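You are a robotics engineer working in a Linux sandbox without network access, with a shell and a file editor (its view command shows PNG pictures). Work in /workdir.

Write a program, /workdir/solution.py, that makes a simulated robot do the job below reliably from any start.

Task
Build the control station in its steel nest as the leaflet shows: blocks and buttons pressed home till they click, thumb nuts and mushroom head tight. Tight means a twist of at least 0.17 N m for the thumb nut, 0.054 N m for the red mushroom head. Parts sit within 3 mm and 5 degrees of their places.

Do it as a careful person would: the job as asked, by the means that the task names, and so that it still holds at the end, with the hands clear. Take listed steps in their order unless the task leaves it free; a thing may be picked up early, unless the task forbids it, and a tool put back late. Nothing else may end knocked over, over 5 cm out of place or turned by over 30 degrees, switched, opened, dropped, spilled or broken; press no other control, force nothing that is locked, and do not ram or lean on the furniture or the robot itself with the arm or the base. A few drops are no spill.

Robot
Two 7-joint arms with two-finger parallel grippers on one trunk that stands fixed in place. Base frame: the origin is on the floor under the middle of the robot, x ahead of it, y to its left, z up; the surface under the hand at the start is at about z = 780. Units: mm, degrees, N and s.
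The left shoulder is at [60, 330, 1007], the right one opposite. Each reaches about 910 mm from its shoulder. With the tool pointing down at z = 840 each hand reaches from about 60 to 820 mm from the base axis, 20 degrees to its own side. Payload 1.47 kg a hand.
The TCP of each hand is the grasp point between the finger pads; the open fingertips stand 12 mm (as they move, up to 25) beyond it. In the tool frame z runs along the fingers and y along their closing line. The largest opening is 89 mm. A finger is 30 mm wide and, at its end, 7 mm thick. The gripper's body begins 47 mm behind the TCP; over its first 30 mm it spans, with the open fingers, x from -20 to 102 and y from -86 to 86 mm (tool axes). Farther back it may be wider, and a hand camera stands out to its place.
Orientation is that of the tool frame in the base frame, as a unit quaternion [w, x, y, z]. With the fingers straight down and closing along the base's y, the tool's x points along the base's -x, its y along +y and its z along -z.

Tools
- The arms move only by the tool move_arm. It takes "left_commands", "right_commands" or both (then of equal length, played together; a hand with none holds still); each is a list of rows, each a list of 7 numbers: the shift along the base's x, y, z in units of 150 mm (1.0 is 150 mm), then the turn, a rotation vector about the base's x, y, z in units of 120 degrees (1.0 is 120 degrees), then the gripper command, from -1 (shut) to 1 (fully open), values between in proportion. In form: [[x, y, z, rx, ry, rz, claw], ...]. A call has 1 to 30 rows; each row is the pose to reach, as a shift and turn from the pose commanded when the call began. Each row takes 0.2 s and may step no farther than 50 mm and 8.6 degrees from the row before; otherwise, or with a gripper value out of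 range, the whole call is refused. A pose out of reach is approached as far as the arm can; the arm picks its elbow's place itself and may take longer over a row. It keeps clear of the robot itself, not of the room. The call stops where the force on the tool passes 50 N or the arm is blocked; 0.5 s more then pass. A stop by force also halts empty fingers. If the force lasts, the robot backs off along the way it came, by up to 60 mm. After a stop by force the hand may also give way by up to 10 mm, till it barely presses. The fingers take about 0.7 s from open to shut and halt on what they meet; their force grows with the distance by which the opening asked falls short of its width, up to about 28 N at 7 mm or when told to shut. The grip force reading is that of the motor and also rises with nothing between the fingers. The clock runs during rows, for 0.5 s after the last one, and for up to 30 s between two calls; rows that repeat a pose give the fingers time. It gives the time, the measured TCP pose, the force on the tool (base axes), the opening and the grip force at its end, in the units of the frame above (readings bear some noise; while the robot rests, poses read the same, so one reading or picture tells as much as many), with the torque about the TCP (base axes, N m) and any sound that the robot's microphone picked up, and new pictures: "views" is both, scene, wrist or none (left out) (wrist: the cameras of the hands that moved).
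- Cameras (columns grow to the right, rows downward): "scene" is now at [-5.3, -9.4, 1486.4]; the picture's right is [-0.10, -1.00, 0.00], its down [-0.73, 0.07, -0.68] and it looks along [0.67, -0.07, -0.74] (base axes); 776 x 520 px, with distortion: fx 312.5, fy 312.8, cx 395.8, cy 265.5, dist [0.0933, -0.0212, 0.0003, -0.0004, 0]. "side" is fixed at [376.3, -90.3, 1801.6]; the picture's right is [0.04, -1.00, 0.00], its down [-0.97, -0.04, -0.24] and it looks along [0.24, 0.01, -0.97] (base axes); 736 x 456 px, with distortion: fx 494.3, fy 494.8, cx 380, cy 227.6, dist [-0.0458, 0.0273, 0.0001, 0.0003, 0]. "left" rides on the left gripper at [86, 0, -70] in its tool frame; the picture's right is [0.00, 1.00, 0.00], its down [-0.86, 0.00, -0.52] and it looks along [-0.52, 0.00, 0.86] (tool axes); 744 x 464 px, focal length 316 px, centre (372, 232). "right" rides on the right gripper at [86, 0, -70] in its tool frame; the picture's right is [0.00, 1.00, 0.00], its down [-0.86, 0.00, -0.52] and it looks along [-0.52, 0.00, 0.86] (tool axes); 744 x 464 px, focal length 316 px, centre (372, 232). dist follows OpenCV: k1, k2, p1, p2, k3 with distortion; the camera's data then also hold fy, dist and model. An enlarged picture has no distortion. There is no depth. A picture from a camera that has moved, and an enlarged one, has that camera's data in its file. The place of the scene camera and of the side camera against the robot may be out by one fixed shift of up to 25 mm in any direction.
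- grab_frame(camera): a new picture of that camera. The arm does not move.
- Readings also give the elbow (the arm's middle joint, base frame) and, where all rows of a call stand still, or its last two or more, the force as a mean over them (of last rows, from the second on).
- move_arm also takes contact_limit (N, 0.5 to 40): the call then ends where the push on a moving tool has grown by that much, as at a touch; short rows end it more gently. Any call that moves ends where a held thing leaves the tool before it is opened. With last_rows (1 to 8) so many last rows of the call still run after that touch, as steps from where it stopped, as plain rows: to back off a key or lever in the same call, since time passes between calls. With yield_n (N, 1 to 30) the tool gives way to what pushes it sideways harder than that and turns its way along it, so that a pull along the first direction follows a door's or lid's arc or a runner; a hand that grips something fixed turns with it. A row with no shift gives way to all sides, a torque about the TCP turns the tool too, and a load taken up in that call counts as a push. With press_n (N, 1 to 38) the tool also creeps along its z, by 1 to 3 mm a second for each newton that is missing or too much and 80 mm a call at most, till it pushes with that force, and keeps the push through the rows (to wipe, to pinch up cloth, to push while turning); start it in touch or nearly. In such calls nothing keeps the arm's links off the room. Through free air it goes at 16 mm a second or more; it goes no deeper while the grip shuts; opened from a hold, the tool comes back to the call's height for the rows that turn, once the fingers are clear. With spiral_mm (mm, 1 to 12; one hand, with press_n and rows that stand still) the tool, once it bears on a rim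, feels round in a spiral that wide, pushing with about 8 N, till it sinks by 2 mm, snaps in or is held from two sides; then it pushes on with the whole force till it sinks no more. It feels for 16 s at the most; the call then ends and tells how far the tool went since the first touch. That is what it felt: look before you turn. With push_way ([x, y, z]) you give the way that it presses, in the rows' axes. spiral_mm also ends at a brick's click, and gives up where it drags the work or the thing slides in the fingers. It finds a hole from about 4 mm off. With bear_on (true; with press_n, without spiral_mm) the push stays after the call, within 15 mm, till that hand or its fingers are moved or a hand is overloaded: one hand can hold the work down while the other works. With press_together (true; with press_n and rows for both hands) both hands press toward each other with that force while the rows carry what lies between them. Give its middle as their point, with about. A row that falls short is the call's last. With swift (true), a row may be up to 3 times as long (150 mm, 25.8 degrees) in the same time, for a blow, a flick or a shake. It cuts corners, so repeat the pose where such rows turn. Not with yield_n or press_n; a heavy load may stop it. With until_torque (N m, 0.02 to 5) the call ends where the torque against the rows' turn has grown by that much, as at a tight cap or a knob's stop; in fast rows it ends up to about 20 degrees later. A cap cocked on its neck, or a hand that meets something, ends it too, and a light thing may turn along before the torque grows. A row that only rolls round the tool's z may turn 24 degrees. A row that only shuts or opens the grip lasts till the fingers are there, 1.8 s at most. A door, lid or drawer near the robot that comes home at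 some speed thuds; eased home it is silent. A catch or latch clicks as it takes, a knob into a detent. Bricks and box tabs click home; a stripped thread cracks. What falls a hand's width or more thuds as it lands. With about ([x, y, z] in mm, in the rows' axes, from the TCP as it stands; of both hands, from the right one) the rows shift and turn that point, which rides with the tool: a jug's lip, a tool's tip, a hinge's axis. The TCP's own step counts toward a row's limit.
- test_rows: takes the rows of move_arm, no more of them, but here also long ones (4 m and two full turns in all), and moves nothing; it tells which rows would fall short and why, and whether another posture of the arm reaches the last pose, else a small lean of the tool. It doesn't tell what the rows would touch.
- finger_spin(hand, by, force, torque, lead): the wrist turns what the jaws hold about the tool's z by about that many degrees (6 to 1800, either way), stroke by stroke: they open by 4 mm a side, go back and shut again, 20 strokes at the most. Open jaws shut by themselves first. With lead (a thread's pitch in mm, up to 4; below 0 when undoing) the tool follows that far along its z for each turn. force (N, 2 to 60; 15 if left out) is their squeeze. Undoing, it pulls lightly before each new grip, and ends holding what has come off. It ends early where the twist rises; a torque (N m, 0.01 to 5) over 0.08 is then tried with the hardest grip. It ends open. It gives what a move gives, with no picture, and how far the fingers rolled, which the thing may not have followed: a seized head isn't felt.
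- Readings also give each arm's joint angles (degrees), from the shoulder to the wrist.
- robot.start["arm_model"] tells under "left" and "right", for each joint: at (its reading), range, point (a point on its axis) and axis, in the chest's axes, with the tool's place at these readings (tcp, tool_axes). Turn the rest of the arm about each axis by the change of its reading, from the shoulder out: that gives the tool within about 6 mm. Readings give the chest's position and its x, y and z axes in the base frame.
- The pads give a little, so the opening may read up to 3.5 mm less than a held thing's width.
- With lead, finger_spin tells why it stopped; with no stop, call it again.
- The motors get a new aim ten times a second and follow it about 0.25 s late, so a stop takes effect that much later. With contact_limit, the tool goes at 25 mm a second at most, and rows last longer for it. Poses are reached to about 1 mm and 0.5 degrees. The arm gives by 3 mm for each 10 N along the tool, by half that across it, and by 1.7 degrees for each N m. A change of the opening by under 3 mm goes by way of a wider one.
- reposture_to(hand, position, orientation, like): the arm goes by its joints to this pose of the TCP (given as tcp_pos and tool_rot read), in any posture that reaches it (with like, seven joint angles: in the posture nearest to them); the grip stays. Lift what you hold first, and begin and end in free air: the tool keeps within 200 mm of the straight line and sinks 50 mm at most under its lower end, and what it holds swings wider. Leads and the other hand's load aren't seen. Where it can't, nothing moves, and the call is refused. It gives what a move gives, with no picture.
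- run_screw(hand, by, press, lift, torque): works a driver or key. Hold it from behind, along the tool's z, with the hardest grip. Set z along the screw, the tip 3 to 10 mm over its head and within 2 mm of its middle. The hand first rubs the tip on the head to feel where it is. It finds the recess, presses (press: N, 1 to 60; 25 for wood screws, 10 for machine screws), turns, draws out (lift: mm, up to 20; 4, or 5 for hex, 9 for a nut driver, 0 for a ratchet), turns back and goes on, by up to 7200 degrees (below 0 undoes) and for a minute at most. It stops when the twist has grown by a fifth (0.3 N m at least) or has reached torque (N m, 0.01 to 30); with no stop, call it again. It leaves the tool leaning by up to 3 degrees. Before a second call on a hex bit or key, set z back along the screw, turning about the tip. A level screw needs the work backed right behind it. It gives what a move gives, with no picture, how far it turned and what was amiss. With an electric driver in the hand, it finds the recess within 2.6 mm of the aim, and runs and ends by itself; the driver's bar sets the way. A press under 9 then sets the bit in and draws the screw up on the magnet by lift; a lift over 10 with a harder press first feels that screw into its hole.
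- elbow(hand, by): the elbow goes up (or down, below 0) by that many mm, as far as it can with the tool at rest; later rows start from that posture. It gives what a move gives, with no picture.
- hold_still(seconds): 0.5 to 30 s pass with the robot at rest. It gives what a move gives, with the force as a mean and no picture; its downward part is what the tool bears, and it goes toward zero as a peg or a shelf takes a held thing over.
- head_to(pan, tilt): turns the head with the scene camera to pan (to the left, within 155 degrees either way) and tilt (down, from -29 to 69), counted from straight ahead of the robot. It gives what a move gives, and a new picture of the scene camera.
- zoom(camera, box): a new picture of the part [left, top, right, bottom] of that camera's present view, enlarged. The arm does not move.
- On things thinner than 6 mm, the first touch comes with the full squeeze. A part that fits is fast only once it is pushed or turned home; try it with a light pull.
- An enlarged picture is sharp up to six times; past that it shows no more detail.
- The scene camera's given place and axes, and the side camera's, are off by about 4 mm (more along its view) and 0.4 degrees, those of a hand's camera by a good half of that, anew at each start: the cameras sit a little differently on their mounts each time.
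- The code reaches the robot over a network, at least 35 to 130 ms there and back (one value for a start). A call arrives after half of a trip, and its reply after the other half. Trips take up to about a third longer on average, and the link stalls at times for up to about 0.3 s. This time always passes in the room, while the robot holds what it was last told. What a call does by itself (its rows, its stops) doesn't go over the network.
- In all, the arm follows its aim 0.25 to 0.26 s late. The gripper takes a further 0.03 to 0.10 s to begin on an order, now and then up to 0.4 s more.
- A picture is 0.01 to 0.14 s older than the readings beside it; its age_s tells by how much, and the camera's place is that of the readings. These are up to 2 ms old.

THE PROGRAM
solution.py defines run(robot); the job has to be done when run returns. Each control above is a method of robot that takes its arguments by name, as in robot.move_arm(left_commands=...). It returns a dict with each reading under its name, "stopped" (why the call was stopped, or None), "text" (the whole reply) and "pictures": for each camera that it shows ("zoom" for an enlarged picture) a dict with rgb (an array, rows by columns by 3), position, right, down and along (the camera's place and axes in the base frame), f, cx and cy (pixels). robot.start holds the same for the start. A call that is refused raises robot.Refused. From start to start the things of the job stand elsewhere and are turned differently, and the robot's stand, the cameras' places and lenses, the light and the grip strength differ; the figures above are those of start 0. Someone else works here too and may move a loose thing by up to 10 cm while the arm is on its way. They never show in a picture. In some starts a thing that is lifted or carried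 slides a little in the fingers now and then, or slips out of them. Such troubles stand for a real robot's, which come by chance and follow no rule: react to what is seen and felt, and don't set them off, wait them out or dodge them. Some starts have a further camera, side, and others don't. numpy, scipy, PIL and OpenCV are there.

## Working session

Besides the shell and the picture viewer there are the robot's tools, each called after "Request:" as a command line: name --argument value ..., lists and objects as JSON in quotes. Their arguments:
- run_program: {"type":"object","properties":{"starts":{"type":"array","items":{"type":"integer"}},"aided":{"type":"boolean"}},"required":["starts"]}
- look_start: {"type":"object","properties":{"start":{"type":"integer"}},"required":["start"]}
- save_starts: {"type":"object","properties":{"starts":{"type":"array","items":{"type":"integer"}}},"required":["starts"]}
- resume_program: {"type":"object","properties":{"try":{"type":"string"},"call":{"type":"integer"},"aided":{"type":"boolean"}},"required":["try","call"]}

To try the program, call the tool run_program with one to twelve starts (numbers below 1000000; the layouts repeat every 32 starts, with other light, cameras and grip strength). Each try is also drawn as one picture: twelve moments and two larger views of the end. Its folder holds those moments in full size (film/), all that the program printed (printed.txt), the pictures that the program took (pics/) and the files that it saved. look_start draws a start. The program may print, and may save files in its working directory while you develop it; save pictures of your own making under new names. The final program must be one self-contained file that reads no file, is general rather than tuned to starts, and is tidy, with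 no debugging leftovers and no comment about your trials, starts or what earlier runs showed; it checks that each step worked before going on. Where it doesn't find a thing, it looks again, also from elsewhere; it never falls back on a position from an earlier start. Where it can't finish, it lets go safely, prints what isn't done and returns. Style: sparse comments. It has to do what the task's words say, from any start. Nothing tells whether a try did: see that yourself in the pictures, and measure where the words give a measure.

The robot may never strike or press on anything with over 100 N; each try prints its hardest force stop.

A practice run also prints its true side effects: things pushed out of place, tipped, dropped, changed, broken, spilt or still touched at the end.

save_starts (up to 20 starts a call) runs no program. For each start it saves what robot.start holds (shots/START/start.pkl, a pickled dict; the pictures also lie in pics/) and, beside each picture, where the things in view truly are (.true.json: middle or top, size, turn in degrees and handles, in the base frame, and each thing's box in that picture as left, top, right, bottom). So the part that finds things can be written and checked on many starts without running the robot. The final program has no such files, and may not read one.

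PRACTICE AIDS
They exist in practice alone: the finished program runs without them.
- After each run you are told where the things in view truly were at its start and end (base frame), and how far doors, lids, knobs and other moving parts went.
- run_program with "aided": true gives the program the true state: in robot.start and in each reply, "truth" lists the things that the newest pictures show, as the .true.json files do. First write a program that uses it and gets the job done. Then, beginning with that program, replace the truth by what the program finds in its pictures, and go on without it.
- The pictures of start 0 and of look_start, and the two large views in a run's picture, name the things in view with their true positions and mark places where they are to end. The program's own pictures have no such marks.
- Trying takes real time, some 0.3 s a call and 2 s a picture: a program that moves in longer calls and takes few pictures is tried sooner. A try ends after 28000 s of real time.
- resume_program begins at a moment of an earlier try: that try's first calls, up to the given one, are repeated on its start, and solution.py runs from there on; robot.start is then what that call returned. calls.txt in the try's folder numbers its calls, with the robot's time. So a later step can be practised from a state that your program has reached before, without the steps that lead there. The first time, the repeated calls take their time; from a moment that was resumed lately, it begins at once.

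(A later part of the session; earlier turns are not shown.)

```bash
cd /workdir; cat dev/d_arm.py; cat dev/a_base.py; cat dev/x3.py; cat solution.py | tail -30; cat runs/027_start4/log.txt
```

```text
# ---------------------------------------------------------------- arms

class Arm:
    def __init__(self, robot, name):
        self.robot, self.name = robot, name
        self.side = 1 if name == "left" else -1
        self.shoulder = vec(*robot.start["chest position"]) + (60, 330 * self.side, 0)
        self.rest = tool_pose([330, 430 * self.side, 1090], -90 * self.side)
        self.lens, self.camera_offsets = Lens(), []
        self.claw, self.held, self.clicks, self.tried = FULL_OPENING, None, 0, Counter()
        self.read(robot.start)

    def call(self, control, **arguments):
        try:
            return getattr(self.robot, control)(**arguments)
        except self.robot.Refused as refusal:
            raise Trouble(f"the robot refused: {refusal}") from refusal

    def read(self, reply, aim=None):
        """Takes in the readings, and averages them into an estimate of the commanded pose."""
        w, x, y, z = reply[self.name + "_tool_rot"]
        self.pose = Pose(reply[self.name + "_tcp_pos"], Rotation.from_quat([x, y, z, w]).as_matrix())
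        self.force = vec(*reply[self.name + "_contact_force"])
        self.torque = vec(*reply[self.name + "_wrist_torque"])
        self.elbow = vec(*reply[self.name + "_elbow"])
        self.width = reply[self.name + "_gripper_width"]
        self.twist = self.side * reply[self.name + "_joint angles"][6]
        self.stopped = reply["stopped"] or ""
        self.clicks += "snap" in reply["text"]
        if aim is None or self.stopped or not self.pose.near(aim, 3, 1.5):
            self.aim, self.trust = self.pose, 1
            return
        self.trust = min(self.trust + 1, 4)
        turn = rot(rotvec_of(self.pose.R @ aim.R.T) / self.trust)
        self.aim = Pose(aim.p + (self.pose.p - aim.p) / self.trust, turn @ aim.R)

    @property
    def load(self):
        return Thing(self.held.shape, self.pose @ self.held.pose)

    def posture(self, pose):
        """With the elbow up: the distance from shoulder to wrist, and the wrist's twist and bend."""
        z = pose.R[:, 2]
        out = pose.p - WRIST_BEHIND * z - self.shoulder
        forearm = unit(unit(out) - 0.9 * UP * np.sqrt(max(0, 1 - (np.linalg.norm(out) / 725) ** 2)))
        aside = unit(forearm - (forearm @ z) * z)
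        twist = np.degrees(np.arctan2(aside @ pose.R[:, 1], aside @ pose.R[:, 0]))
        return np.linalg.norm(out - WRIST_ASIDE * aside), twist, angle_between(forearm, z)

    def strain(self, pose):
        """Zero for an easy pose, infinite for one out of reach."""
        stretch, twist, bend = self.posture(pose)
        if not 200 < stretch < WRIST_REACH or abs(twist) > MOST_TWIST or bend < 12 or pose.p[0] < 280:
            return np.inf
        return max(0, stretch - 600) / 15 + max(0, abs(twist) - 130) / 20 + abs(twist) / 400 + max(0, 28 - bend) / 6

    def unwound_yaw(self, pose, twist):
        nominal = twist + 180 + bearing(pose.p - self.shoulder)
        return nominal + wrap(tool_yaw(pose) - nominal)

    def path(self, goals, step=45, turn=8):
        """Poses along straight lines that turn the way the wrist allows."""
        pose, poses = self.aim, []
        yaw = self.unwound_yaw(pose, self.twist)
        for goal in goals:
            if poses and goal.near(pose, 0.1, 0.1):
                continue
            small = goal.near(pose, 100, 20)
            swing = wrap(tool_yaw(goal) - yaw) if small else self.unwound_yaw(goal, self.posture(goal)[1]) - yaw
            tilt = rotvec_of(about_z(-swing) @ goal.R @ pose.R.T)
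            count = int(1 + max(np.linalg.norm(goal.p - pose.p) / step, (abs(swing) + np.linalg.norm(tilt)) / turn))
            for t in np.arange(1, count + 1) / count:
                poses.append(Pose(pose.p + t * (goal.p - pose.p), about_z(t * swing) @ rot(t * tilt) @ pose.R))
            pose, yaw = goal, yaw + swing
        return poses

    def send(self, shifts, aim=None, **options):
        claw = float(np.clip(2 * self.claw / FULL_OPENING - 1, -1, 1))
        rows = [[float(v) for v in vec(*shift) / ROW_UNITS] + [claw] for shift in shifts]
        self.read(self.call("move_arm", **{self.name + "_commands": rows}, **options), aim)
        if self.held and self.width < 10:
            raise Trouble("it slipped out of the fingers")

    def play(self, poses, **options):
        """Runs the poses as rows; False if the robot stopped on the way."""
        while poses:
            shifts = []
            for pose in poses[:30]:
                turn = rotvec_of(pose.R @ self.aim.R.T)
                if np.linalg.norm(turn) > 150 and shifts:
                    break
                shifts.append((*pose.p - self.aim.p, *turn))
            self.send(shifts, poses[len(shifts) - 1], **options)
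            if self.stopped:
                return False
            poses = poses[len(shifts):]
        return True

    def move(self, *goals, step=45):
        poses = self.path(goals, step)
        if not self.play(poses + poses[-1:]):
            raise Trouble("the arm was stopped: " + self.stopped)

    def settle(self, goal, mm=0.4, tries=3):
        for _ in range(tries):
            self.move(goal, step=20)
            if np.linalg.norm((self.pose.p - goal.p)[:2]) < mm:
                break

    def feel(self, goal, force):
        """Moves till it touches something; True if it did."""
        return not self.play(self.path([goal], 5), contact_limit=force)

    def press(self, force, rows=6, slide=(0, 0)):
        self.send([[*slide, 0, 0, 0, 0]] * rows, press_n=force, push_way=[0, 0, -1])

    def grip(self, opening):
        self.claw = opening
        self.send([[0] * 6] * 2, self.aim)

    def turn(self, degrees, about=None, **options):
        """Turns clockwise: round the tool's own axis, or round an upright axis through a point."""
        axis, step, pivot = (self.aim.R[:, 2], 23.5, self.aim.p) if about is None else (-UP, 8, about)
        turns = np.outer(np.linspace(0, degrees, int(np.ceil(abs(degrees) / step)) + 1)[1:], axis)
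        if about is not None:
            options["about"] = (about - self.aim.p).tolist()
        self.send([(0, 0, 0, *turn) for turn in turns], nudged(self.aim, vec(0, 0, 0, *turns[-1]), pivot), **options)

    def take_posture(self, pose):
        x, y, z, w = Rotation.from_matrix(pose.R).as_quat()
        like = [-self.side * bearing(pose.p - self.shoulder), 0, 0, 110, 0, 65, self.side * self.posture(pose)[1]]
        self.read(self.call("reposture_to", hand=self.name, position=pose.p.tolist(),
                            orientation=[float(v) for v in (w, x, y, z)], like=[float(v) for v in like]))

    @property
    def elbow_aside(self):
        wrist = self.pose.p - WRIST_BEHIND * self.pose.R[:, 2]
        return abs((self.elbow - self.shoulder) @ unit(np.cross(UP, wrist - self.shoulder)))

    def lift_elbow(self):
        self.read(self.call("elbow", hand=self.name, by=200), self.aim)

    def view(self, box):
        picture = self.call("zoom", camera=self.name, box=[int(round(v)) for v in box])["pictures"]["zoom"]
        self.camera_offsets.append(picture["position"] - self.pose(CAMERA.p))
        return View(picture, self.lens, self.width, self.camera_offsets)

    def look(self, *clouds, margin=14):
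        """An enlarged picture that holds these points."""
        local = (self.pose @ CAMERA @ self.lens.mount).inverse()(np.vstack(clouds))
        pixels = PICTURE / 2 + FOCAL * local[:, :2] / np.maximum(local[:, 2:], 20)
        low, high = np.clip(pixels.min(0) - margin, 0, PICTURE), np.clip(pixels.max(0) + margin, 0, PICTURE)
        half = PICTURE / 2 * np.clip(((high - low) / PICTURE).max(), 1 / 4, 1)
        middle = np.clip((low + high) / 2, half, PICTURE - half)
        return self.view([*(middle - half), *(middle + half)])
"""Builds the control station in its nest, guided by the two hand cameras."""
from collections import Counter
from functools import lru_cache
from itertools import groupby, islice, product
from operator import itemgetter

import cv2
import numpy as np
from scipy import ndimage
from scipy.spatial import KDTree
from scipy.spatial.transform import Rotation

UP = np.array([0.0, 0.0, 1.0])
TOOL_DOWN = np.diag([-1.0, 1.0, -1.0])
first = itemgetter(0)


def vec(*values):
    return np.array(values, float)


def unit(v):
    return v / np.maximum(np.linalg.norm(v, axis=-1, keepdims=True), 1e-9)


def rot(rotvec):
    return Rotation.from_rotvec(rotvec, degrees=True).as_matrix()


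def rotvec_of(R):
    return Rotation.from_matrix(R).as_rotvec(degrees=True)


def about_z(angle):
    return rot([0, 0, angle])


def wrap(angle, period=360):
    return (angle + period / 2) % period - period / 2


def bearing(v):
    return np.degrees(np.arctan2(v[1], v[0]))


def angle_between(a, b):
    return np.degrees(np.arccos(np.clip(a @ b, -1, 1)))


class Pose:
    def __init__(self, p=(0, 0, 0), R=np.eye(3)):
        self.p, self.R = np.array(p, float), R

    def __matmul__(self, other):
        return Pose(self(other.p), self.R @ other.R)

    def __call__(self, points):
        return np.asarray(points, float) @ self.R.T + self.p

    def inverse(self):
        return Pose(-self.R.T @ self.p, self.R.T)

    def shifted(self, by):
        return Pose(self.p + by, self.R)

    def raised(self, by):
        return self.shifted(by * UP)

    def at_height(self, z):
        return self.raised(z - self.p[2])

    def near(self, other, mm, degrees):
        return np.linalg.norm(self.p - other.p) < mm and np.linalg.norm(rotvec_of(self.R @ other.R.T)) < degrees

    @property
    def yaw(self):
        return bearing(self.R[:, 0])

    @property
    def tilt(self):
        return angle_between(self.R[:, 2], UP)


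def upright(p, yaw=0):
    return Pose(p, about_z(yaw))


def tool_pose(p, yaw, lean=0):
    """Fingers down; the hand camera looks toward yaw, and lean swings the fingers the other way."""
    return Pose(p, about_z(yaw) @ TOOL_DOWN @ rot([0, lean, 0]))


def tool_yaw(pose):
    return bearing(pose.R[:, 1]) - 90


class Trouble(Exception):
    pass


FULL_OPENING = 89.0
ROW_UNITS = vec(150, 150, 150, 120, 120, 120)
WRIST_REACH, WRIST_BEHIND, WRIST_ASIDE, MOST_TWIST = 636, 247, 76, 160
CAMERA = Pose([85.7, 0, -70], np.array([[0, -0.8562, -0.5167], [1, 0, 0], [0, -0.5167, 0.8562]]))
FOCAL, PICTURE = 316.2, vec(744, 464)


def tip_reach(opening):
    return np.interp(opening, [0, 20, 29, 40, 56, 72, 89], [25, 25.4, 25.1, 24.3, 22, 18.3, 12.2])

NESTS={0:(690,-20),1:(572,29),2:(483,15),3:(575,133),4:(443,27),5:(650,-30),7:(500,174),8:(555,143),9:(471,204),10:(583,184),11:(434,127),12:(458,70)}
def tr(arm):
    arm.view([100,0,644,339])
    say('      T',*['%s %s %s y%s t%s |'%(t['name'][-6:],np.round(t['centre'][:2]).astype(int),t['foot_top_z'][0],t['yaw'],t.get('tilt')) for t in D.truth if t['name'] in ('red mushroom head','stop actuator','station box','station cover')])
@hook(Arm,'read')
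def _(f,arm,reply,aim=None):
    f(arm,reply,aim); arm.text=reply['text']; arm.pops=getattr(arm,'pops',0)+('pop' in reply['text']); arm.gf=reply[arm.name+'_grip_force']
class Done(Exception): pass
_leaflet=leaflet
def leaflet():
    return [s for s in _leaflet() if s.shape in (BOX,COVER,NUT,BUTTONS[RED],MUSHROOM)]
def st(arm,ref,tag): say('  X',tag,(arm.pose.p-ref).round(1),'F',arm.force,'T',arm.torque,'w',arm.width,'POP' if 'pop' in arm.text else '','SNAP' if 'snap' in arm.text else '')
def rel(arm,*d,**k): arm.send([list(d)+[0]*(6-len(d))]*2,**k)
def reclick(arm,ref):
    c=arm.clicks
    for lift,push in ((0,14),(0,25),(1.5,14),(3,14),(6,14),(9,14),(9,25)):
        if lift: rel(arm,0,0,lift); st(arm,ref,'lift %s'%lift)
        arm.press(push,rows=8); st(arm,ref,'push %s'%push); arm.press(1,rows=8); st(arm,ref,'relax')
        if arm.clicks>c: say('RECLICK OK',lift,push); return True
    say('RECLICK FAILED'); tr(arm); return False
def creep(arm,ref,tag,d,n):
    p=arm.pops; k=0
    for k in range(1,n+1):
        rel(arm,*d); st(arm,ref,'%s %d'%(tag,k))
        if arm.pops>p: break
    tr(arm); rel(arm,*(-k*np.array(d,float))); st(arm,ref,'back')
    if arm.pops>p: reclick(arm,ref)
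@hook(Builder,'push_home')
def _(f,b,arm,step,seat,clicks):
    if step.shape is not BUTTONS[RED]: return f(b,arm,step,seat,clicks)
    ref=arm.pose.p-arm.load.pose.p+seat.p; say('VARIANT actuator')
    for push in (3,4.5,6,7.5,9,11,14,18):
        arm.press(push,rows=8); st(arm,ref,'first push %s'%push)
        if arm.clicks>clicks: break
    arm.press(1,rows=8); st(arm,ref,'relax'); tr(arm)
    creep(arm,ref,'twist',[0,0,0,0,0,-1.5],10)
    creep(arm,ref,'across',seat.R[:,1]*0.5,6)
    creep(arm,ref,'along',seat.R[:,0]*0.5,6)
    creep(arm,ref,'pull',[0,0,0.5],10)
    tr(arm)
def stroke(b,arm,ref,tag,deg,about,squeeze,**k):
    p=arm.pops; arm.grip(squeeze); st(arm,ref,tag+' gripped')
    if 'press_n' in k: arm.press(k['press_n'],rows=5); st(arm,ref,'  pushed'); k['push_way']=[0,0,-1]
    for i in range(4):
        if arm.pops>p: break
        arm.turn(deg/4,about,**k); st(arm,ref,'  turn')
        if arm.torque[2]>0.09: break
    if arm.pops>p:
        say('POPPED',tag); arm.grip(0); reclick(arm,ref)
    elif 'press_n' in k: arm.press(1,rows=6)
    arm.grip(52); tr(arm)
    if arm.pops>p+1: say('POPPED again')
@hook(Builder,'feel_in')
def _(f,b,arm,step,seat):
    if step.shape is not MUSHROOM: return f(b,arm,step,seat)
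    n=b.bench.placed(NEST).pose.p; S=min(NESTS,key=lambda k:np.hypot(*(n[:2]-NESTS[k])))
    ref=arm.pose.p-arm.load.pose.p+seat.p; say('VARIANT',S); tr(arm); p0=arm.pops
    rel(arm,0,0,11.3-(arm.pose.p-ref)[2]); st(arm,ref,'low'); arm.held=None; arm.grip(43.5); st(arm,ref,'open'); tr(arm)
    if arm.pops>p0: arm.grip(0); reclick(arm,ref)
    arm.grip(52)
    step.part=Thing(MUSHROOM,seat.raised(7.5)); b.bench.built.append(step.part)
    arm.move(arm.aim.raised(50),step=20)
    arm,grip,start,end=b.widest_stroke(step); place=seat.p; about=None if grip.pose.tilt>179 else place
    arm.claw=grip.opening; b.go(arm,upright(place,start).raised(37)@grip.pose)
    ref=(upright(place,start)@grip.pose).p
    V=[('hard p8',0,dict(press_n=8)),('light p4',37,dict(press_n=4)),('hard p4 yield',0,dict(press_n=4,yield_n=1)),('feather',38.7,{}),('hard p15',0,dict(press_n=15)),('hard',0,{})]
    V=V[S%4:]+V[:S%4]
    for i,(tag,sq,k) in enumerate(V*2):
        arm.settle(upright(place,start).raised(max(3,7-i*0.5))@grip.pose,0.5,2)
        try: stroke(b,arm,ref,tag,min(start-end,280),about,sq,**k)
        except Trouble: arm.grip(52)
        back=(start-tool_yaw(arm.pose)+10)%360-10; arm.turn(-max(back,1),about)
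    arm.move(arm.aim.raised(50),step=20)
    raise Done()
    def tr(s):
        r=s.robot.zoom(camera=s.h,box=[100,0,644,339])
        say('   TRUE',*['%s %s z%d y%d t%s |'%(t['name'][-4:],np.round(t['centre'][:2]).astype(int),t['foot_top_z'][0],t['yaw'],t.get('tilt')) for t in r['truth'] if t['name'] in ('red mushroom head','stop actuator','station cover')])
def run(robot):
    h=H(robot); h.rel([-0.9,0.3,0],'')
    while h.p[2]-h.ref[2]>9.1: h.rows([[0,0,-0.3]]*4,'')
    h.grip(43.5); h.tr()
    h.grip(52,''); h.rel([0,0,30],''); h.grip(0,'')
    h.to([0,0,28],''); h.to([0,0,28],''); h.turn(-140,tag='')
    h.press(2.5,8); h.turn(280,press_n=2.5); h.rel([0,0,5],''); h.tr(); h.turn(-280,tag=''); h.read(robot.hold_still(seconds=20),'wait'); h.to([0,0,25],'')
    for f in (2.5,4,5,6,8,10,13,16):
        h.press(f,6)
        if h.pops: break
    h.press(1,8); h.rel([0,0,5],''); h.tr()
    for k in range(5):
        if h.pops: break
        h.to([0,0,24.5-k*0.8],''); h.press(2.5,8)
        for i in range(4):
            h.turn(70,press_n=2.5)
            if h.pops: break
        h.rel([0,0,5],''); h.tr(); h.turn(-70*(i+1),tag='')
    h.rel([0,0,10],''); h.grip(50,''); h.turn(-h.j,tag=''); h.to([0,0,5],''); h.to([0,0,5]); h.grip(0)
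    for lift in (13,20):
        h.rel([0,0,lift],step=4); h.tr()
        for f in (3,3,4.5,6,9):
            h.press(f,8)
            if h.snaps: break
        h.press(1,8); h.tr()
        if h.snaps: break
    h.grip(50); h.tr()
start 0.5 0.3 12.2 F 0.4 -0.3 -0.2 T -0.04 0.04 0.06 w 39.6 j 3.4
grip 43.5 0.1 0.2 8.4 F 0.4 -0.2 0.5 T -0.03 -0.02 -0.03 w 43.8 j 3.5
   TRUE over [443  27] z820 y-81 t0 | ator [450 -15] z832 y-50 t0 | head [450 -15] z868 y120 t0 |
press 2.5 0.1 0.2 23.5 F -1.4 -0.6 3.1 T -0.04 0.04 -0.02 w 0.1 j -135.1
turn 280 -0.3 0.0 22.5 F 0.4 0.7 0.8 T 0.01 0.0 0.0 w 0.1 j 141.5
   TRUE over [443  27] z820 y-81 t0 | ator [450 -14] z832 y-50 t0 | head [450 -14] z867 y-132 t0 |
wait 0.0 0.0 27.7 F 0.0 0.2 0.1 T 0.03 0.05 0.01 w 0.1 j -135.5
press 2.5 0.1 0.3 22.7 F -0.9 -1.0 3.5 T -0.04 0.05 -0.02 w 0.1 j -135.3
press 4 0.2 0.4 22.7 F -0.1 -1.6 4.1 T -0.01 0.1 -0.02 w 0.1 j -135.3
press 5 0.2 0.4 22.7 F -0.6 -0.9 5.8 T -0.04 0.07 -0.04 w 0.1 j -135.2
press 6 0.2 0.4 22.7 F -1.5 -2.3 5.8 T -0.02 0.1 -0.03 w 0.1 j -135.2
press 8 0.2 0.4 22.7 F -1.7 -2.2 8.0 T -0.05 0.13 0.01 w 0.1 j -135.2
press 10 1.0 1.1 22.1 F -2.2 -0.7 9.4 T -0.01 0.2 0.01 w 0.1 j -135.3 heard: pop
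press 1 0.7 1.0 22.2 F 0.0 -1.3 2.6 T -0.03 0.04 0.0 w 0.1 j -135.2
   TRUE over [443  27] z820 y-81 t0 | ator [450 -14] z832 y-50 t0 | head [450 -14] z867 y-132 t0 |
to 0.4 -0.5 5.1 F 0.6 0.0 -0.2 T 0.01 -0.02 -0.01 w 50.7 j -0.8
grip 0 0.3 -0.4 5.3 F 0.3 -0.1 1.3 T -0.02 0.02 0.02 w 40.1 j -0.8
rel 0.7 -0.7 18.6 F 0.2 -0.1 -0.2 T -0.05 0.01 0.02 w 40.1 j -1.1
   TRUE over [443  27] z820 y-81 t0 | ator [451 -15] z845 y-50 t0 | head [451 -15] z880 y-131 t0 |
press 3 0.0 -0.2 7.7 F 0.3 0.3 -0.1 T 0.02 0.0 0.02 w 40.1 j -0.8
press 3 0.2 0.2 6.2 F -0.8 -0.5 2.3 T -0.01 0.02 0.0 w 40.1 j -0.7
press 4.5 0.0 0.1 5.2 F -0.5 -1.1 3.7 T -0.04 0.02 0.03 w 40.1 j -0.6
press 6 0.1 0.3 5.2 F -1.3 -0.5 5.7 T -0.06 0.07 0.0 w 40.1 j -0.6
press 9 0.2 0.4 5.1 F -2.1 -1.0 9.9 T 0.0 0.03 0.01 w 40.1 j -0.8
press 1 0.3 -0.5 5.4 F -0.8 0.0 0.2 T 0.03 0.02 0.02 w 40.1 j -0.8
   TRUE over [443  27] z820 y-81 t0 | ator [451 -15] z832 y-50 t1 | head [451 -15] z867 y-131 t1 |
rel 0.4 -0.4 24.9 F 0.7 -0.4 0.1 T -0.03 -0.02 0.0 w 40.1 j -1.2
   TRUE over [443  27] z820 y-81 t0 | ator [451 -15] z852 y-50 t1 | head [451 -15] z886 y-131 t1 |
press 3 0.5 0.0 14.3 F 0.5 0.5 -0.5 T 0.02 -0.02 0.02 w 40.1 j -0.9
press 3 0.3 0.4 6.3 F -1.5 0.2 3.2 T -0.03 0.03 0.0 w 40.1 j -0.7
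press 4.5 0.3 0.3 5.0 F -1.2 0.3 3.6 T 0.07 0.03 -0.02 w 40.1 j -0.8
press 6 0.3 0.6 5.0 F -0.4 -1.2 5.8 T -0.03 0.04 0.02 w 40.1 j -0.6
press 9 0.4 0.7 4.9 F -2.5 -1.1 8.9 T 0.01 0.08 0.01 w 40.1 j -0.7
press 1 0.4 -0.5 5.4 F -0.2 0.2 0.1 T -0.01 -0.04 -0.01 w 40.1 j -0.7
   TRUE over [443  27] z820 y-81 t0 | ator [451 -15] z832 y-50 t1 | head [451 -15] z867 y-131 t1 |
grip 50 0.4 -0.4 5.4 F 0.5 -0.3 -0.7 T -0.02 0.0 -0.01 w 50.2 j -0.7
   TRUE over [443  27] z820 y-81 t0 | ator [451 -15] z832 y-50 t0 | head [451 -15] z867 y-131 t0 |
```

```bash
cd /workdir; cat dev/b_shapes.py; cat dev/f_plan.py
```

```text
# ---------------------------------------------------------------- shapes

RED, GREEN, BLUE, YELLOW, BRASS, BLACK, STEEL, PALE, SLATE, WOOD, PLAIN = range(11)
LYING = np.array([[0.0, 0, 1], [1, 0, 0], [0, 1, 0]])


def spaced(low, high, step):
    count = max(1, int(round((high - low) / step)))
    return low + (np.arange(count) + 0.5) * (high - low) / count


def rim(radius, step):
    a = spaced(0, 2 * np.pi, min(step / max(radius, 1), 0.5))
    return np.c_[np.cos(a), np.sin(a), 0 * a]


class Shape:
    """A union of convex solids, with sample points along its edges and on its coloured faces."""

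    def __init__(self, name, step=2.0, symmetry=1):
        self.name, self.step, self.symmetry = name, step, symmetry
        self.solids, self.cones, self.marks = [], [], set()
        self.edges, self.skin = np.zeros((0, 6)), np.zeros((0, 7))

    def add_edges(self, points, tangents):
        self.edges = np.r_[self.edges, np.c_[points, np.broadcast_to(tangents, points.shape)]]

    def add_skin(self, points, normals, colour):
        rows = np.c_[points, np.broadcast_to(normals, points.shape), np.full(len(points), colour)]
        self.skin = np.r_[self.skin, rows]

    def line(self, a, b):
        a, b = vec(*a), vec(*b)
        length = np.linalg.norm(b - a)
        if length > 3:
            self.add_edges(a + np.outer(spaced(1, length - 1, self.step), unit(b - a)), unit(b - a))

    def rectangle(self, xs, ys, z):
        for i in (0, 1):
            self.line((xs[0], ys[i], z), (xs[1], ys[i], z))
            self.line((xs[i], ys[0], z), (xs[i], ys[1], z))

    def circle(self, x, y, z, radius, axes=np.eye(3)):
        out = rim(radius, min(self.step, 3))
        self.add_edges((out * radius + (x, y, z)) @ axes.T, np.cross(UP, out) @ axes.T)

    def slab(self, xs, ys, zs, colour, bevel=0.25, outline=True):
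        low, high = np.sort([xs, ys, zs]).T.astype(float)
        self.solids.append(np.c_[np.r_[np.eye(3), -np.eye(3)], np.r_[high, -low]])
        for axis, (side, level) in product(range(3), ((-1, low), (1, high))):
            ticks = [[level[k]] if k == axis else spaced(low[k], high[k], self.step) for k in range(3)]
            self.add_skin(vec(*product(*ticks)), side * np.eye(3)[axis], colour)
        if outline:
            xs, ys, zs = zip(low + bevel, high - bevel)
            for z in zs:
                self.rectangle(xs, ys, z)
            for x, y in product(xs, ys):
                self.line((x, y, zs[0]), (x, y, zs[1]))

    def cone(self, zs, radii, colour, at=(0, 0), rings=(0, 1), axes=np.eye(3)):
        slope, foot = (radii[0] - radii[-1]) / (zs[1] - zs[0]), vec(*at, zs[0])
        sides = unit(rim(1, np.pi / 12) + slope * UP)
        offsets = sides @ foot + 0.99 * radii[0] / np.hypot(1, slope)
        self.solids.append(np.c_[np.r_[sides, [UP, -UP]] @ axes.T, np.r_[offsets, zs[1], -zs[0]]])
        self.cones.append((foot, zs[1] - zs[0], radii[0], slope, axes))
        for z in spaced(*zs, self.step):
            radius = np.interp(z, zs, (radii[0], radii[-1]))
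            out = rim(radius, self.step)
            self.add_skin((out * radius + (*at, z)) @ axes.T, unit(out + slope * UP) @ axes.T, colour)
        for end, radius in ((0, radii[0]), (1, radii[-1])):
            for r in spaced(0, radius, self.step):
                self.add_skin((rim(r, self.step) * r + (*at, zs[end])) @ axes.T, (2 * end - 1) * axes[:, 2], colour)
            if end in rings:
                self.circle(*at, zs[end], radius, axes)

    def paint(self, z, inside, colour):
        x, y, height = self.skin[:, :3].T
        self.skin[(abs(height - z) < 0.3) & inside(x, y), 6] = colour
        self.marks.add(colour)

    def spot(self, x0, y0, z, radius, colour=PLAIN):
        self.paint(z, lambda x, y: np.hypot(x - x0, y - y0) < radius, colour)
        self.circle(x0, y0, z, radius)

    def label(self, xs, ys, z, colour):
        self.paint(z, lambda x, y: (xs[0] < x) & (x < xs[1]) & (ys[0] < y) & (y < ys[1]), colour)
        self.rectangle(xs, ys, z)

    def finish(self, key, sides=()):
        """Key is the colour that sets it off; sides are the other ways it can come to rest."""
        self.key = key
        self.skin = self.skin[~self.hides(self.skin[:, :3] + 0.6 * self.skin[:, 3:6], None)]
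        self.cloud = np.r_[self.skin[:, :3], self.edges[:, :3]]
        self.low, self.high = self.cloud.min(0), self.cloud.max(0)
        self.middle, self.radius = (self.low + self.high) / 2, np.linalg.norm(self.high - self.low) / 2
        self.corners = vec(*product(*zip(self.low, self.high)))
        self.large, self.rests = self.radius > 50, [np.eye(3)] + [rot(side) for side in sides]
        return self

    def resting(self, turn):
        """Its pose when turned so and set down with its middle over the origin."""
        pose = Pose(-turn @ self.middle, turn)
        return pose.raised(-pose(self.cloud)[:, 2].min())

    def hides(self, points, eye):
        """Which points are hidden from the eye by the solids, or with no eye, lie inside them."""
        hidden = np.zeros(len(points), bool)
        rays = None if eye is None else unit(eye - points)
        for planes in self.solids:
            room = planes[:, 3] - 0.45 - points @ planes[:, :3].T
            if eye is None:
                hidden |= (room > 0).all(1)
                continue
            rate = rays @ planes[:, :3].T + 1e-9
            leave = np.where(rate > 0, room / rate, 1e9).min(1)
            hidden |= leave > np.where(rate < 0, room / rate, 0).max(1).clip(0)
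        return hidden

    def outline(self, eye):
        """The edge samples together with the contours of the cones as seen from the eye."""
        found = [self.edges]
        for foot, height, radius, slope, axes in self.cones:
            e = eye @ axes - foot
            cosine = (radius - slope * e[2]) / max(np.hypot(e[0], e[1]), 1e-6)
            for side in (-1, 1) if abs(cosine) < 1 else ():
                out = about_z(bearing(e) + side * np.degrees(np.arccos(cosine)))[:, 0]
                along = UP - slope * out
                points = foot + radius * out + np.outer(spaced(0, height, self.step), along)
                found.append(np.c_[points @ axes.T, np.tile(axes @ unit(along), (len(points), 1))])
        return np.hsplit(np.vstack(found), 2)


PLACES = {GREEN: -42, BLUE: 0, RED: 42}
BLOCK_LENGTHS = {GREEN: 27, BLUE: 22, RED: 32}
STUDS = (-80, 80)
ON_SIDE, ON_END, OTHER_END, ON_HEAD = (90, 0, 0), (0, 90, 0), (0, -90, 0), (180, 0, 0)


def nest_shape():
    s = Shape("nest", 4)
    s.slab((-115, 115), (-50, 50), (0, 10), STEEL, outline=False)
    for side in (-1, 1):
        s.slab((-115, 115), (31 * side, 50 * side), (10, 18), STEEL, outline=False)
        s.slab((98 * side, 115 * side), (-31, 31), (10, 18), STEEL, outline=False)
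    s.rectangle((-114.8, 114.8), (-49.8, 49.8), 17.8)
    s.rectangle((-115, 115), (-50, 50), 0.3)
    s.paint(18, lambda x, y: (abs(x) < 50) & (y < -33), PLAIN)
    s.label((55, 105), (-46, -34), 18, RED)
    s.label((-105, -55), (-46, -34), 18, GREEN)
    return s.finish(STEEL)


def tray_shape(name, colour, holders=()):
    s = Shape(name, 4, symmetry=1 if holders else 2)
    s.slab((-137, 137), (-114.5, 114.5), (0, 4), colour, outline=False)
    for side in (-1, 1):
        s.slab((-140, 140), (114.5 * side, 117.5 * side), (0, 14), colour, outline=False)
        s.slab((137 * side, 140 * side), (-114.5, 114.5), (0, 14), colour, outline=False)
        for inset in (0.2, 2.8):
            s.line((-125, (117.5 - inset) * side, 13.7), (125, (117.5 - inset) * side, 13.7))
            s.line(((140 - inset) * side, -102, 13.7), ((140 - inset) * side, 102, 13.7))
    for at, radius in product(holders, (11.7, 15.6)):
        s.circle(*at, 10, radius)
    return s.finish(colour)


def box_shape():
    s = Shape("box", 3)
    s.slab((-95, 95), (-28, 28), (0, 4), PALE, outline=False)
    for side in (-1, 1):
        s.slab((-95, 95), (25 * side, 28 * side), (4, 30), PALE, outline=False)
        s.slab((92 * side, 95 * side), (-7.5, 7.5), (4, 13), PALE, outline=False)
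        for y, z in ((27.8, 29.8), (25.1, 29.9), (27.8, 0.3)):
            s.line((-92, y * side, z), (92, y * side, z))
        for half in (-1, 1):
            s.slab((92 * side, 95 * side), (7.5 * half, 25 * half), (4, 30), PALE, outline=False)
            for x, z in ((94.8, 29.8), (92.1, 29.9), (94.8, 0.3)):
                s.line((x * side, 10 * half, z), (x * side, 25 * half, z))
        s.cone((4, 29.5), (5.4,), PALE, at=(80 * side, 0), rings=(1,))
        s.cone((29.5, 64), (3,), PLAIN, at=(80 * side, 0), rings=())
        s.cone((64, 66), (3, 2), PLAIN, at=(80 * side, 0), rings=(1,))
    for colour, x in PLACES.items():
        half = BLOCK_LENGTHS[colour] / 2
        for side in (-1, 1):
            s.slab((x + 10.5 * side, x + 13.4 * side), (-half - 3.4, half + 3.4), (4, 11), colour, outline=False)
            s.slab((x - 10.5, x + 10.5), ((half + 0.5) * side, (half + 3.4) * side), (4, 11), colour, outline=False)
        s.rectangle((x - 13.4, x + 13.4), (-half - 3.4, half + 3.4), 11)
        s.marks.add(colour)
    return s.finish(PALE)


def cover_shape():
    s = Shape("cover", 3)
    s.slab((-95, 95), (-28, 28), (0, 22), YELLOW, bevel=0.4)
    s.skin[s.skin[:, 1] < -27.9, 6] = PLAIN
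    for colour, x in PLACES.items():
        s.spot(x, 0, 22, 18.3, colour)
        s.spot(x, 0, 22, 12)
    for x in STUDS:
        s.spot(x, 0, 22, 3.25)
    return s.finish(YELLOW)


def block_shape(name, colour):
    s, half = Shape(name, symmetry=2), BLOCK_LENGTHS[colour] / 2
    s.slab((-10, 10), (-half, half), (0, 23.5), BLACK)
    s.slab((-10, 10), (-half, half), (23.5, 32), colour)
    s.slab((-3.4, 3.4), (-3.4, 3.4), (32, 35), BLACK)
    for side in (-1, 1):
        s.cone((32, 33), (2.2,), PLAIN, at=(0, side * (half - 4.3)), rings=(1,))
    return s.finish(colour, (ON_SIDE, ON_END, ON_HEAD))


def gland_shape():
    s = Shape("gland")
    s.slab((-16, -13.2), (-10, 10), (0, 20), BLACK)
    s.slab((-13.2, -9.15), (-7, 7), (3, 17), BLACK)
    s.slab((-9.15, 6.3), (-10, 10), (0, 20), BLACK)
    s.cone((6.3, 11.8), (8.5,), STEEL, at=(0, 10), rings=(), axes=LYING)
    s.cone((11.8, 16), (8.5, 6.1), STEEL, at=(0, 10), rings=(1,), axes=LYING)
    return s.finish(BLACK, (ON_END, OTHER_END))


def nut_shape():
    s = Shape("thumb nut", symmetry=0)
    s.cone((0, 4), (7,), BRASS, rings=())
    s.cone((4, 16), (12.05,), BRASS)
    s.spot(0, 0, 16, 3.3)
    return s.finish(BRASS, (ON_SIDE, ON_HEAD))


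def button_shape(name, key, *tiers):
    s = Shape(name, symmetry=0)
    s.cone((0, 10), (11,), BLACK, rings=())
    for zs, radii, colour, rings in tiers:
        s.cone(zs, radii, colour, rings=rings)
    return s.finish(key, (ON_SIDE, ON_HEAD))


def mushroom_shape():
    s = Shape("mushroom head", symmetry=0)
    s.cone((0, 8.3), (9,), RED, rings=())
    s.cone((8.3, 18.2), (19.9,), RED)
    s.cone((18.2, 22), (19, 6), RED, rings=())
    return s.finish(RED, (ON_SIDE, ON_HEAD))


@lru_cache(None)
def finger_shape(opening):
    s, half, tip = Shape("fingers"), opening / 2, tip_reach(opening)
    for side in (-1, 1):
        s.slab((-14.5, 15), (half * side, (half + 7) * side), (tip - 38, tip - 1.5), BLACK, outline=False)
        s.slab((-8, 8), ((half + 7) * side, (half + 13) * side), (tip - 45, tip - 11), BLACK, outline=False)
        s.slab((-14, 14), (half * side, (half + 20) * side), (tip - 70, tip - 38), BLACK, outline=False)
        s.line((15, (half + 7.95) * side, tip - 35), (15, (half + 7.95) * side, tip - 3))
        s.line((15, (half + 2) * side, tip - 1.57), (15, (half + 8) * side, tip - 1.57))
        s.line((-12, half * side, tip - 1.56), (12, half * side, tip - 1.56))
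        s.line((-14.43, half * side, tip - 34), (-14.43, half * side, tip - 3))
        s.line((8, (half + 13.75) * side, tip - 37), (8, (half + 13.75) * side, tip - 13))
    return s.finish(BLACK)


NEST, BOX, COVER = nest_shape(), box_shape(), cover_shape()
GLAND, NUT, MUSHROOM = gland_shape(), nut_shape(), mushroom_shape()
TRAYS = [tray_shape("housing tray", SLATE), tray_shape("button tray", PALE, ((0, 0), (0, 72), (85, 0)))]
BLOCKS = {GREEN: block_shape("green contact block", GREEN),
          BLUE: block_shape("blue lamp block", BLUE),
          RED: block_shape("red contact block", RED)}
BUTTONS = {GREEN: button_shape("run button", GREEN, ((10, 21.2), (14.3,), PLAIN, (0, 1)),
                               ((21.2, 25.3), (11.3,), GREEN, (0, 1))),
           BLUE: button_shape("pilot lens", BLUE, ((10, 20), (14.4,), BLACK, (0,)),
                              ((20, 25), (13.1,), BLUE, (0,)), ((25, 29), (13.1, 8.9), BLUE, (0,))),
           RED: button_shape("stop actuator", BLACK, ((10, 24), (14.3,), BLACK, (0, 1)),
                             ((24, 28), (8.9,), RED, (0, 1)), ((28, 37), (4,), PLAIN, (0,)),
                             ((37, 38), (4, 3), PLAIN, (1,)))}


# ---------------------------------------------------------------- grips and paths

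HOVER, LEAST_GAP = 55, 0.8


class Grip:
    """A way to hold a shape, given by the pose of the pads' ends in the shape's frame."""

    def __init__(self, ends, width, play, cost):
        self.pose = ends @ Pose([0, 0, -tip_reach(width)])
        self.width, self.opening, self.cost = width, width + play, cost
        self.centred = not ends.p[:2].any() and ends.tilt > 149


def grips(width, turns, asides, heights, leans=(0, 12, 22, 30), plays=(12, 7), cost=0):
    """Grips from above in all combinations; the earlier a choice is listed, the better."""
    return [Grip(tool_pose(about_z(turn % 180) @ [aside, 0, height], turn, lean), width, play,
                 cost + abs(aside - asides[0]) / np.ptp(asides) * 2 + 1.5 * heights.index(height) + lean / 8 + k / 2)
            for turn, aside, height, lean, (k, play) in product(turns, asides, heights, leans, enumerate(plays))]


def righting_grips(width, turns, point):
    """Slanted grips round a point, with which a fallen part can be given a quarter turn."""
    return [Grip(tool_pose(point, turn, lean) @ Pose([aside, 0, depth]), width, play, 10 + abs(aside) / 7 - depth / 4)
            for turn, lean, aside, depth, play in product(turns, (58, 66, -24, -32, 148, 156), (0, -7, 7), (7, 3), (12, 7))]


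GRIPS = {BOX: grips(56, (0, 180), (0, -20, 20, -40, 40), (13, 18), (0, 12, 22), plays=(16, 8)),
         COVER: grips(56, (0, 180), (0, -20, 20, -40, 40), (6, 12), (0, 12, 22), plays=(16, 8)),
         GLAND: grips(20, (0, 180), (9, 12, 0), (6, 11.5, 15)) + righting_grips(20, (0, 180), (0, 0, 10)),
         NUT: grips(24, (0,), (0, -7, 7), (5, 8, 11.5)) + righting_grips(24, (0,), (0, 0, 10)),
         MUSHROOM: grips(40, (0,), (0, -7, 7), (7, 11.5)) + righting_grips(40, (0,), (0, 0, 13)),
         **{shape: grips(29, (0,), (0, -8, 8), (13.5, 16, 9)) + righting_grips(29, (0,), (0, 0, 16))
            for shape in BUTTONS.values()},
         **{shape: grips(20, (90,), (0, -6, 6, -12, 12), (16, 21, 25)) + righting_grips(20, (90,), (0, 0, 18))
            + grips(BLOCK_LENGTHS[colour], (0,), (0, -8, 8), (16, 21, 25), cost=1)
            + righting_grips(BLOCK_LENGTHS[colour], (0,), (0, 0, 18)) for colour, shape in BLOCKS.items()}}


def spins(shape):
    count = shape.symmetry or 24
    return [Pose(R=about_z(360 * k / count)) for k in range(count)]


def hand_boxes(opening, width):
    """Low and high corners, in the tool frame, of one side of the hand as it closes from opening to width."""
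    tip, half = tip_reach(width), opening / 2
    boxes = vec((-15, 15, width / 2, half + 8, tip), (-8, 8, width / 2, half + 14, tip - 10),
                (-14, 14, 0, half + 16, tip - 38), (-14, 14, 0, half + 52, tip - 55),
                (-28, 28, 0, 56 + opening / 3, -45), (0, 103, 0, 22, -55), (-55, 55, 0, 60, -77))
    return np.c_[boxes[:, [0, 2]], np.full(len(boxes), -250)], boxes[:, [1, 3, 4]]


def gap(points, low, high):
    outside = np.maximum(np.maximum(low - points[:, None], points[:, None] - high), 0)
    return np.sqrt((outside ** 2).sum(-1).min(initial=1e4))


class Room:
    """The obstacles as they are now, but for one thing."""

    def __init__(self, bench, without=None):
        self.bench, self.points = bench, bench.obstacles(without)
        self.tree = KDTree(self.points[:, :2])

    def near(self, pose, radius):
        return self.points[self.tree.query_ball_point(pose.p[:2], radius)]

    def for_hand(self, tool, opening, width):
        low, high = hand_boxes(opening, width)
        rise = np.minimum(low * tool.R[2], high * tool.R[2])
        lowest = tool.p[2] + (rise[:, 0] + rise[:, 2] - high[:, 1] * abs(tool.R[2, 1])).min()
        points = self.near(tool, 135 + 150 * np.hypot(*tool.R[2, :2]))
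        local = tool.inverse()(points[points[:, 2] > lowest - 15])
        local[:, 1] = abs(local[:, 1])
        slim = (local[:, 0] < 30) & (local[:, 0] > -30) & (local[:, 1] < high[0, 1] + 25)
        return min(gap(local[slim | (local[:, 2] < -15)], low, high), lowest - self.bench.floor(tool.p), 15)

    def for_load(self, shape, pose):
        points = self.near(Pose(pose(shape.middle)), shape.radius + 20)
        return gap(pose.inverse()(points), shape.low, shape.high)

    def for_arm(self, arm, tool):
        if arm.held:
            return min(self.for_hand(tool, arm.width, arm.width), self.for_load(arm.held.shape, tool @ arm.held.pose))
        return self.for_hand(tool, max(arm.claw, arm.width), min(arm.claw, arm.width))

    def lifted(self, arm, tool):
        return next((tool.raised(z) for z in range(0, 200, 10) if self.for_arm(arm, tool.raised(z)) > 8), tool)

    def crowding(self, tool, grip):
        """How tight it is for the hand here, and on its way down."""
        room = self.for_hand(tool, grip.opening, grip.width)
        if room > LEAST_GAP and tool.R[2, 2] > -0.99:
            room = min(room, *[self.for_hand(tool.raised(z), grip.opening, grip.width) for z in (15, 35)])
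        return max(0, 6 / room - 1) if room > LEAST_GAP else np.inf


def effort(arm, tool):
    """The arm's strain here and on its way down; the fingers must close along the level."""
    return max(arm.strain(tool), arm.strain(tool.raised(HOVER))) if abs(tool.R[2, 1]) < 0.45 else np.inf


class Site:
    """A pose of a shape, with the best spin of each grip there."""

    def __init__(self, room, shape, pose):
        self.room, self.shape, self.pose, self.known = room, shape, pose, {}

    def best(self, arm, grip):
        if (arm, grip) not in self.known:
            tools = [(self.pose @ spin @ grip.pose, spin) for spin in spins(self.shape)]
            found = np.inf, None
            for cost, tool, spin in sorted(((effort(arm, tool), tool, spin) for tool, spin in tools), key=first):
                if cost < found[0] - 0.3:
                    found = min(found, (cost + self.room.crowding(tool, grip), spin), key=first)
            self.known[arm, grip] = found
        return self.known[arm, grip]


class Transfer:
    def __init__(self, cost, arm, grip, source, goal):
        self.cost, self.arm, self.grip = cost, arm, grip
        self.pick_spin, self.goal_spin = source.best(arm, grip)[1], goal.best(arm, grip)[1]
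        self.goal = goal.pose @ self.goal_spin


def best_transfer(arms, source, goal, limit=np.inf):
    found = None
    for grip in sorted(GRIPS[source.shape], key=lambda grip: grip.cost):
        for arm in arms:
            cost = grip.cost + 2 * arm.tried[grip]
            for site in (source, goal):
                cost += site.best(arm, grip)[0] if cost < limit else 0
            if cost < limit:
                found, limit = Transfer(cost, arm, grip, source, goal), cost
    return found


def free_spots(room, shape, near, rests):
    """Poses on bare bench, the handiest first."""
    bare = room.bench.bare
    bare = bare[bare[:, 2] > min(shape.radius, 40) + 6]
    spare = np.minimum(bare[:, 2] + 15, room.tree.query(bare[:, :2])[0]) - min(shape.radius, 40)
    merit = np.linalg.norm(bare[:, :2] - near[:2], axis=1) - 6 * spare.clip(max=50) + 2 * (400 - bare[:, 0]).clip(0)
    chosen = []
    for x, y, _ in bare[spare > 15][np.argsort(merit[spare > 15])]:
        if all(np.hypot(x - a, y - b) > 55 for a, b in chosen):
            chosen.append((x, y))
            for rest, yaw in product(rests, (90, 0, 45, 135, 270, 180) if shape.symmetry or rests[0][2, 2] < 1 else (0,)):
                pose = upright([x, y, room.bench.height], yaw) @ shape.resting(rest)
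                if room.for_load(shape, pose) > 12:
                    yield pose


def route(arm, room, goal):
    """Way points to the goal, as low as keeps the hand and its load clear."""
    start = arm.aim

    def drawn_in(pose):
        out = (pose.p - arm.shoulder) * [1, 1, 0]
        return pose.shifted(-unit(out) * np.clip(np.linalg.norm(out) - 520, 0, 160))

    hanging = start.p[2] - (start @ arm.held.pose)(arm.held.shape.cloud)[:, 2].min() if arm.held else 26
    reach = max(WRIST_REACH, arm.posture(start)[0], arm.posture(goal)[0]) + 4
    options = []
    for z in max(room.bench.height + 44 + hanging, min(start.p[2], goal.p[2])) + vec(0, 15, 30, 50, 75, 110, 160):
        up, over = start.at_height(max(z, start.p[2])), goal.at_height(max(z, goal.p[2]))
        for ways in ([up, over], [up, drawn_in(up), drawn_in(over), over]):
            poses = arm.path(ways, 20, 10)[len(arm.path([up], 20, 10)) - 1:]
            if all(arm.posture(pose)[0] < reach for pose in poses):
                options.append((min(room.for_arm(arm, pose) for pose in poses), ways + [goal]))
                if options[-1][0] > 12:
                    return options[-1][1]
    gap_left, ways = max(options, key=first, default=(0, None))
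    if gap_left < LEAST_GAP:
        raise Trouble("there is no clear way")
    return ways
```

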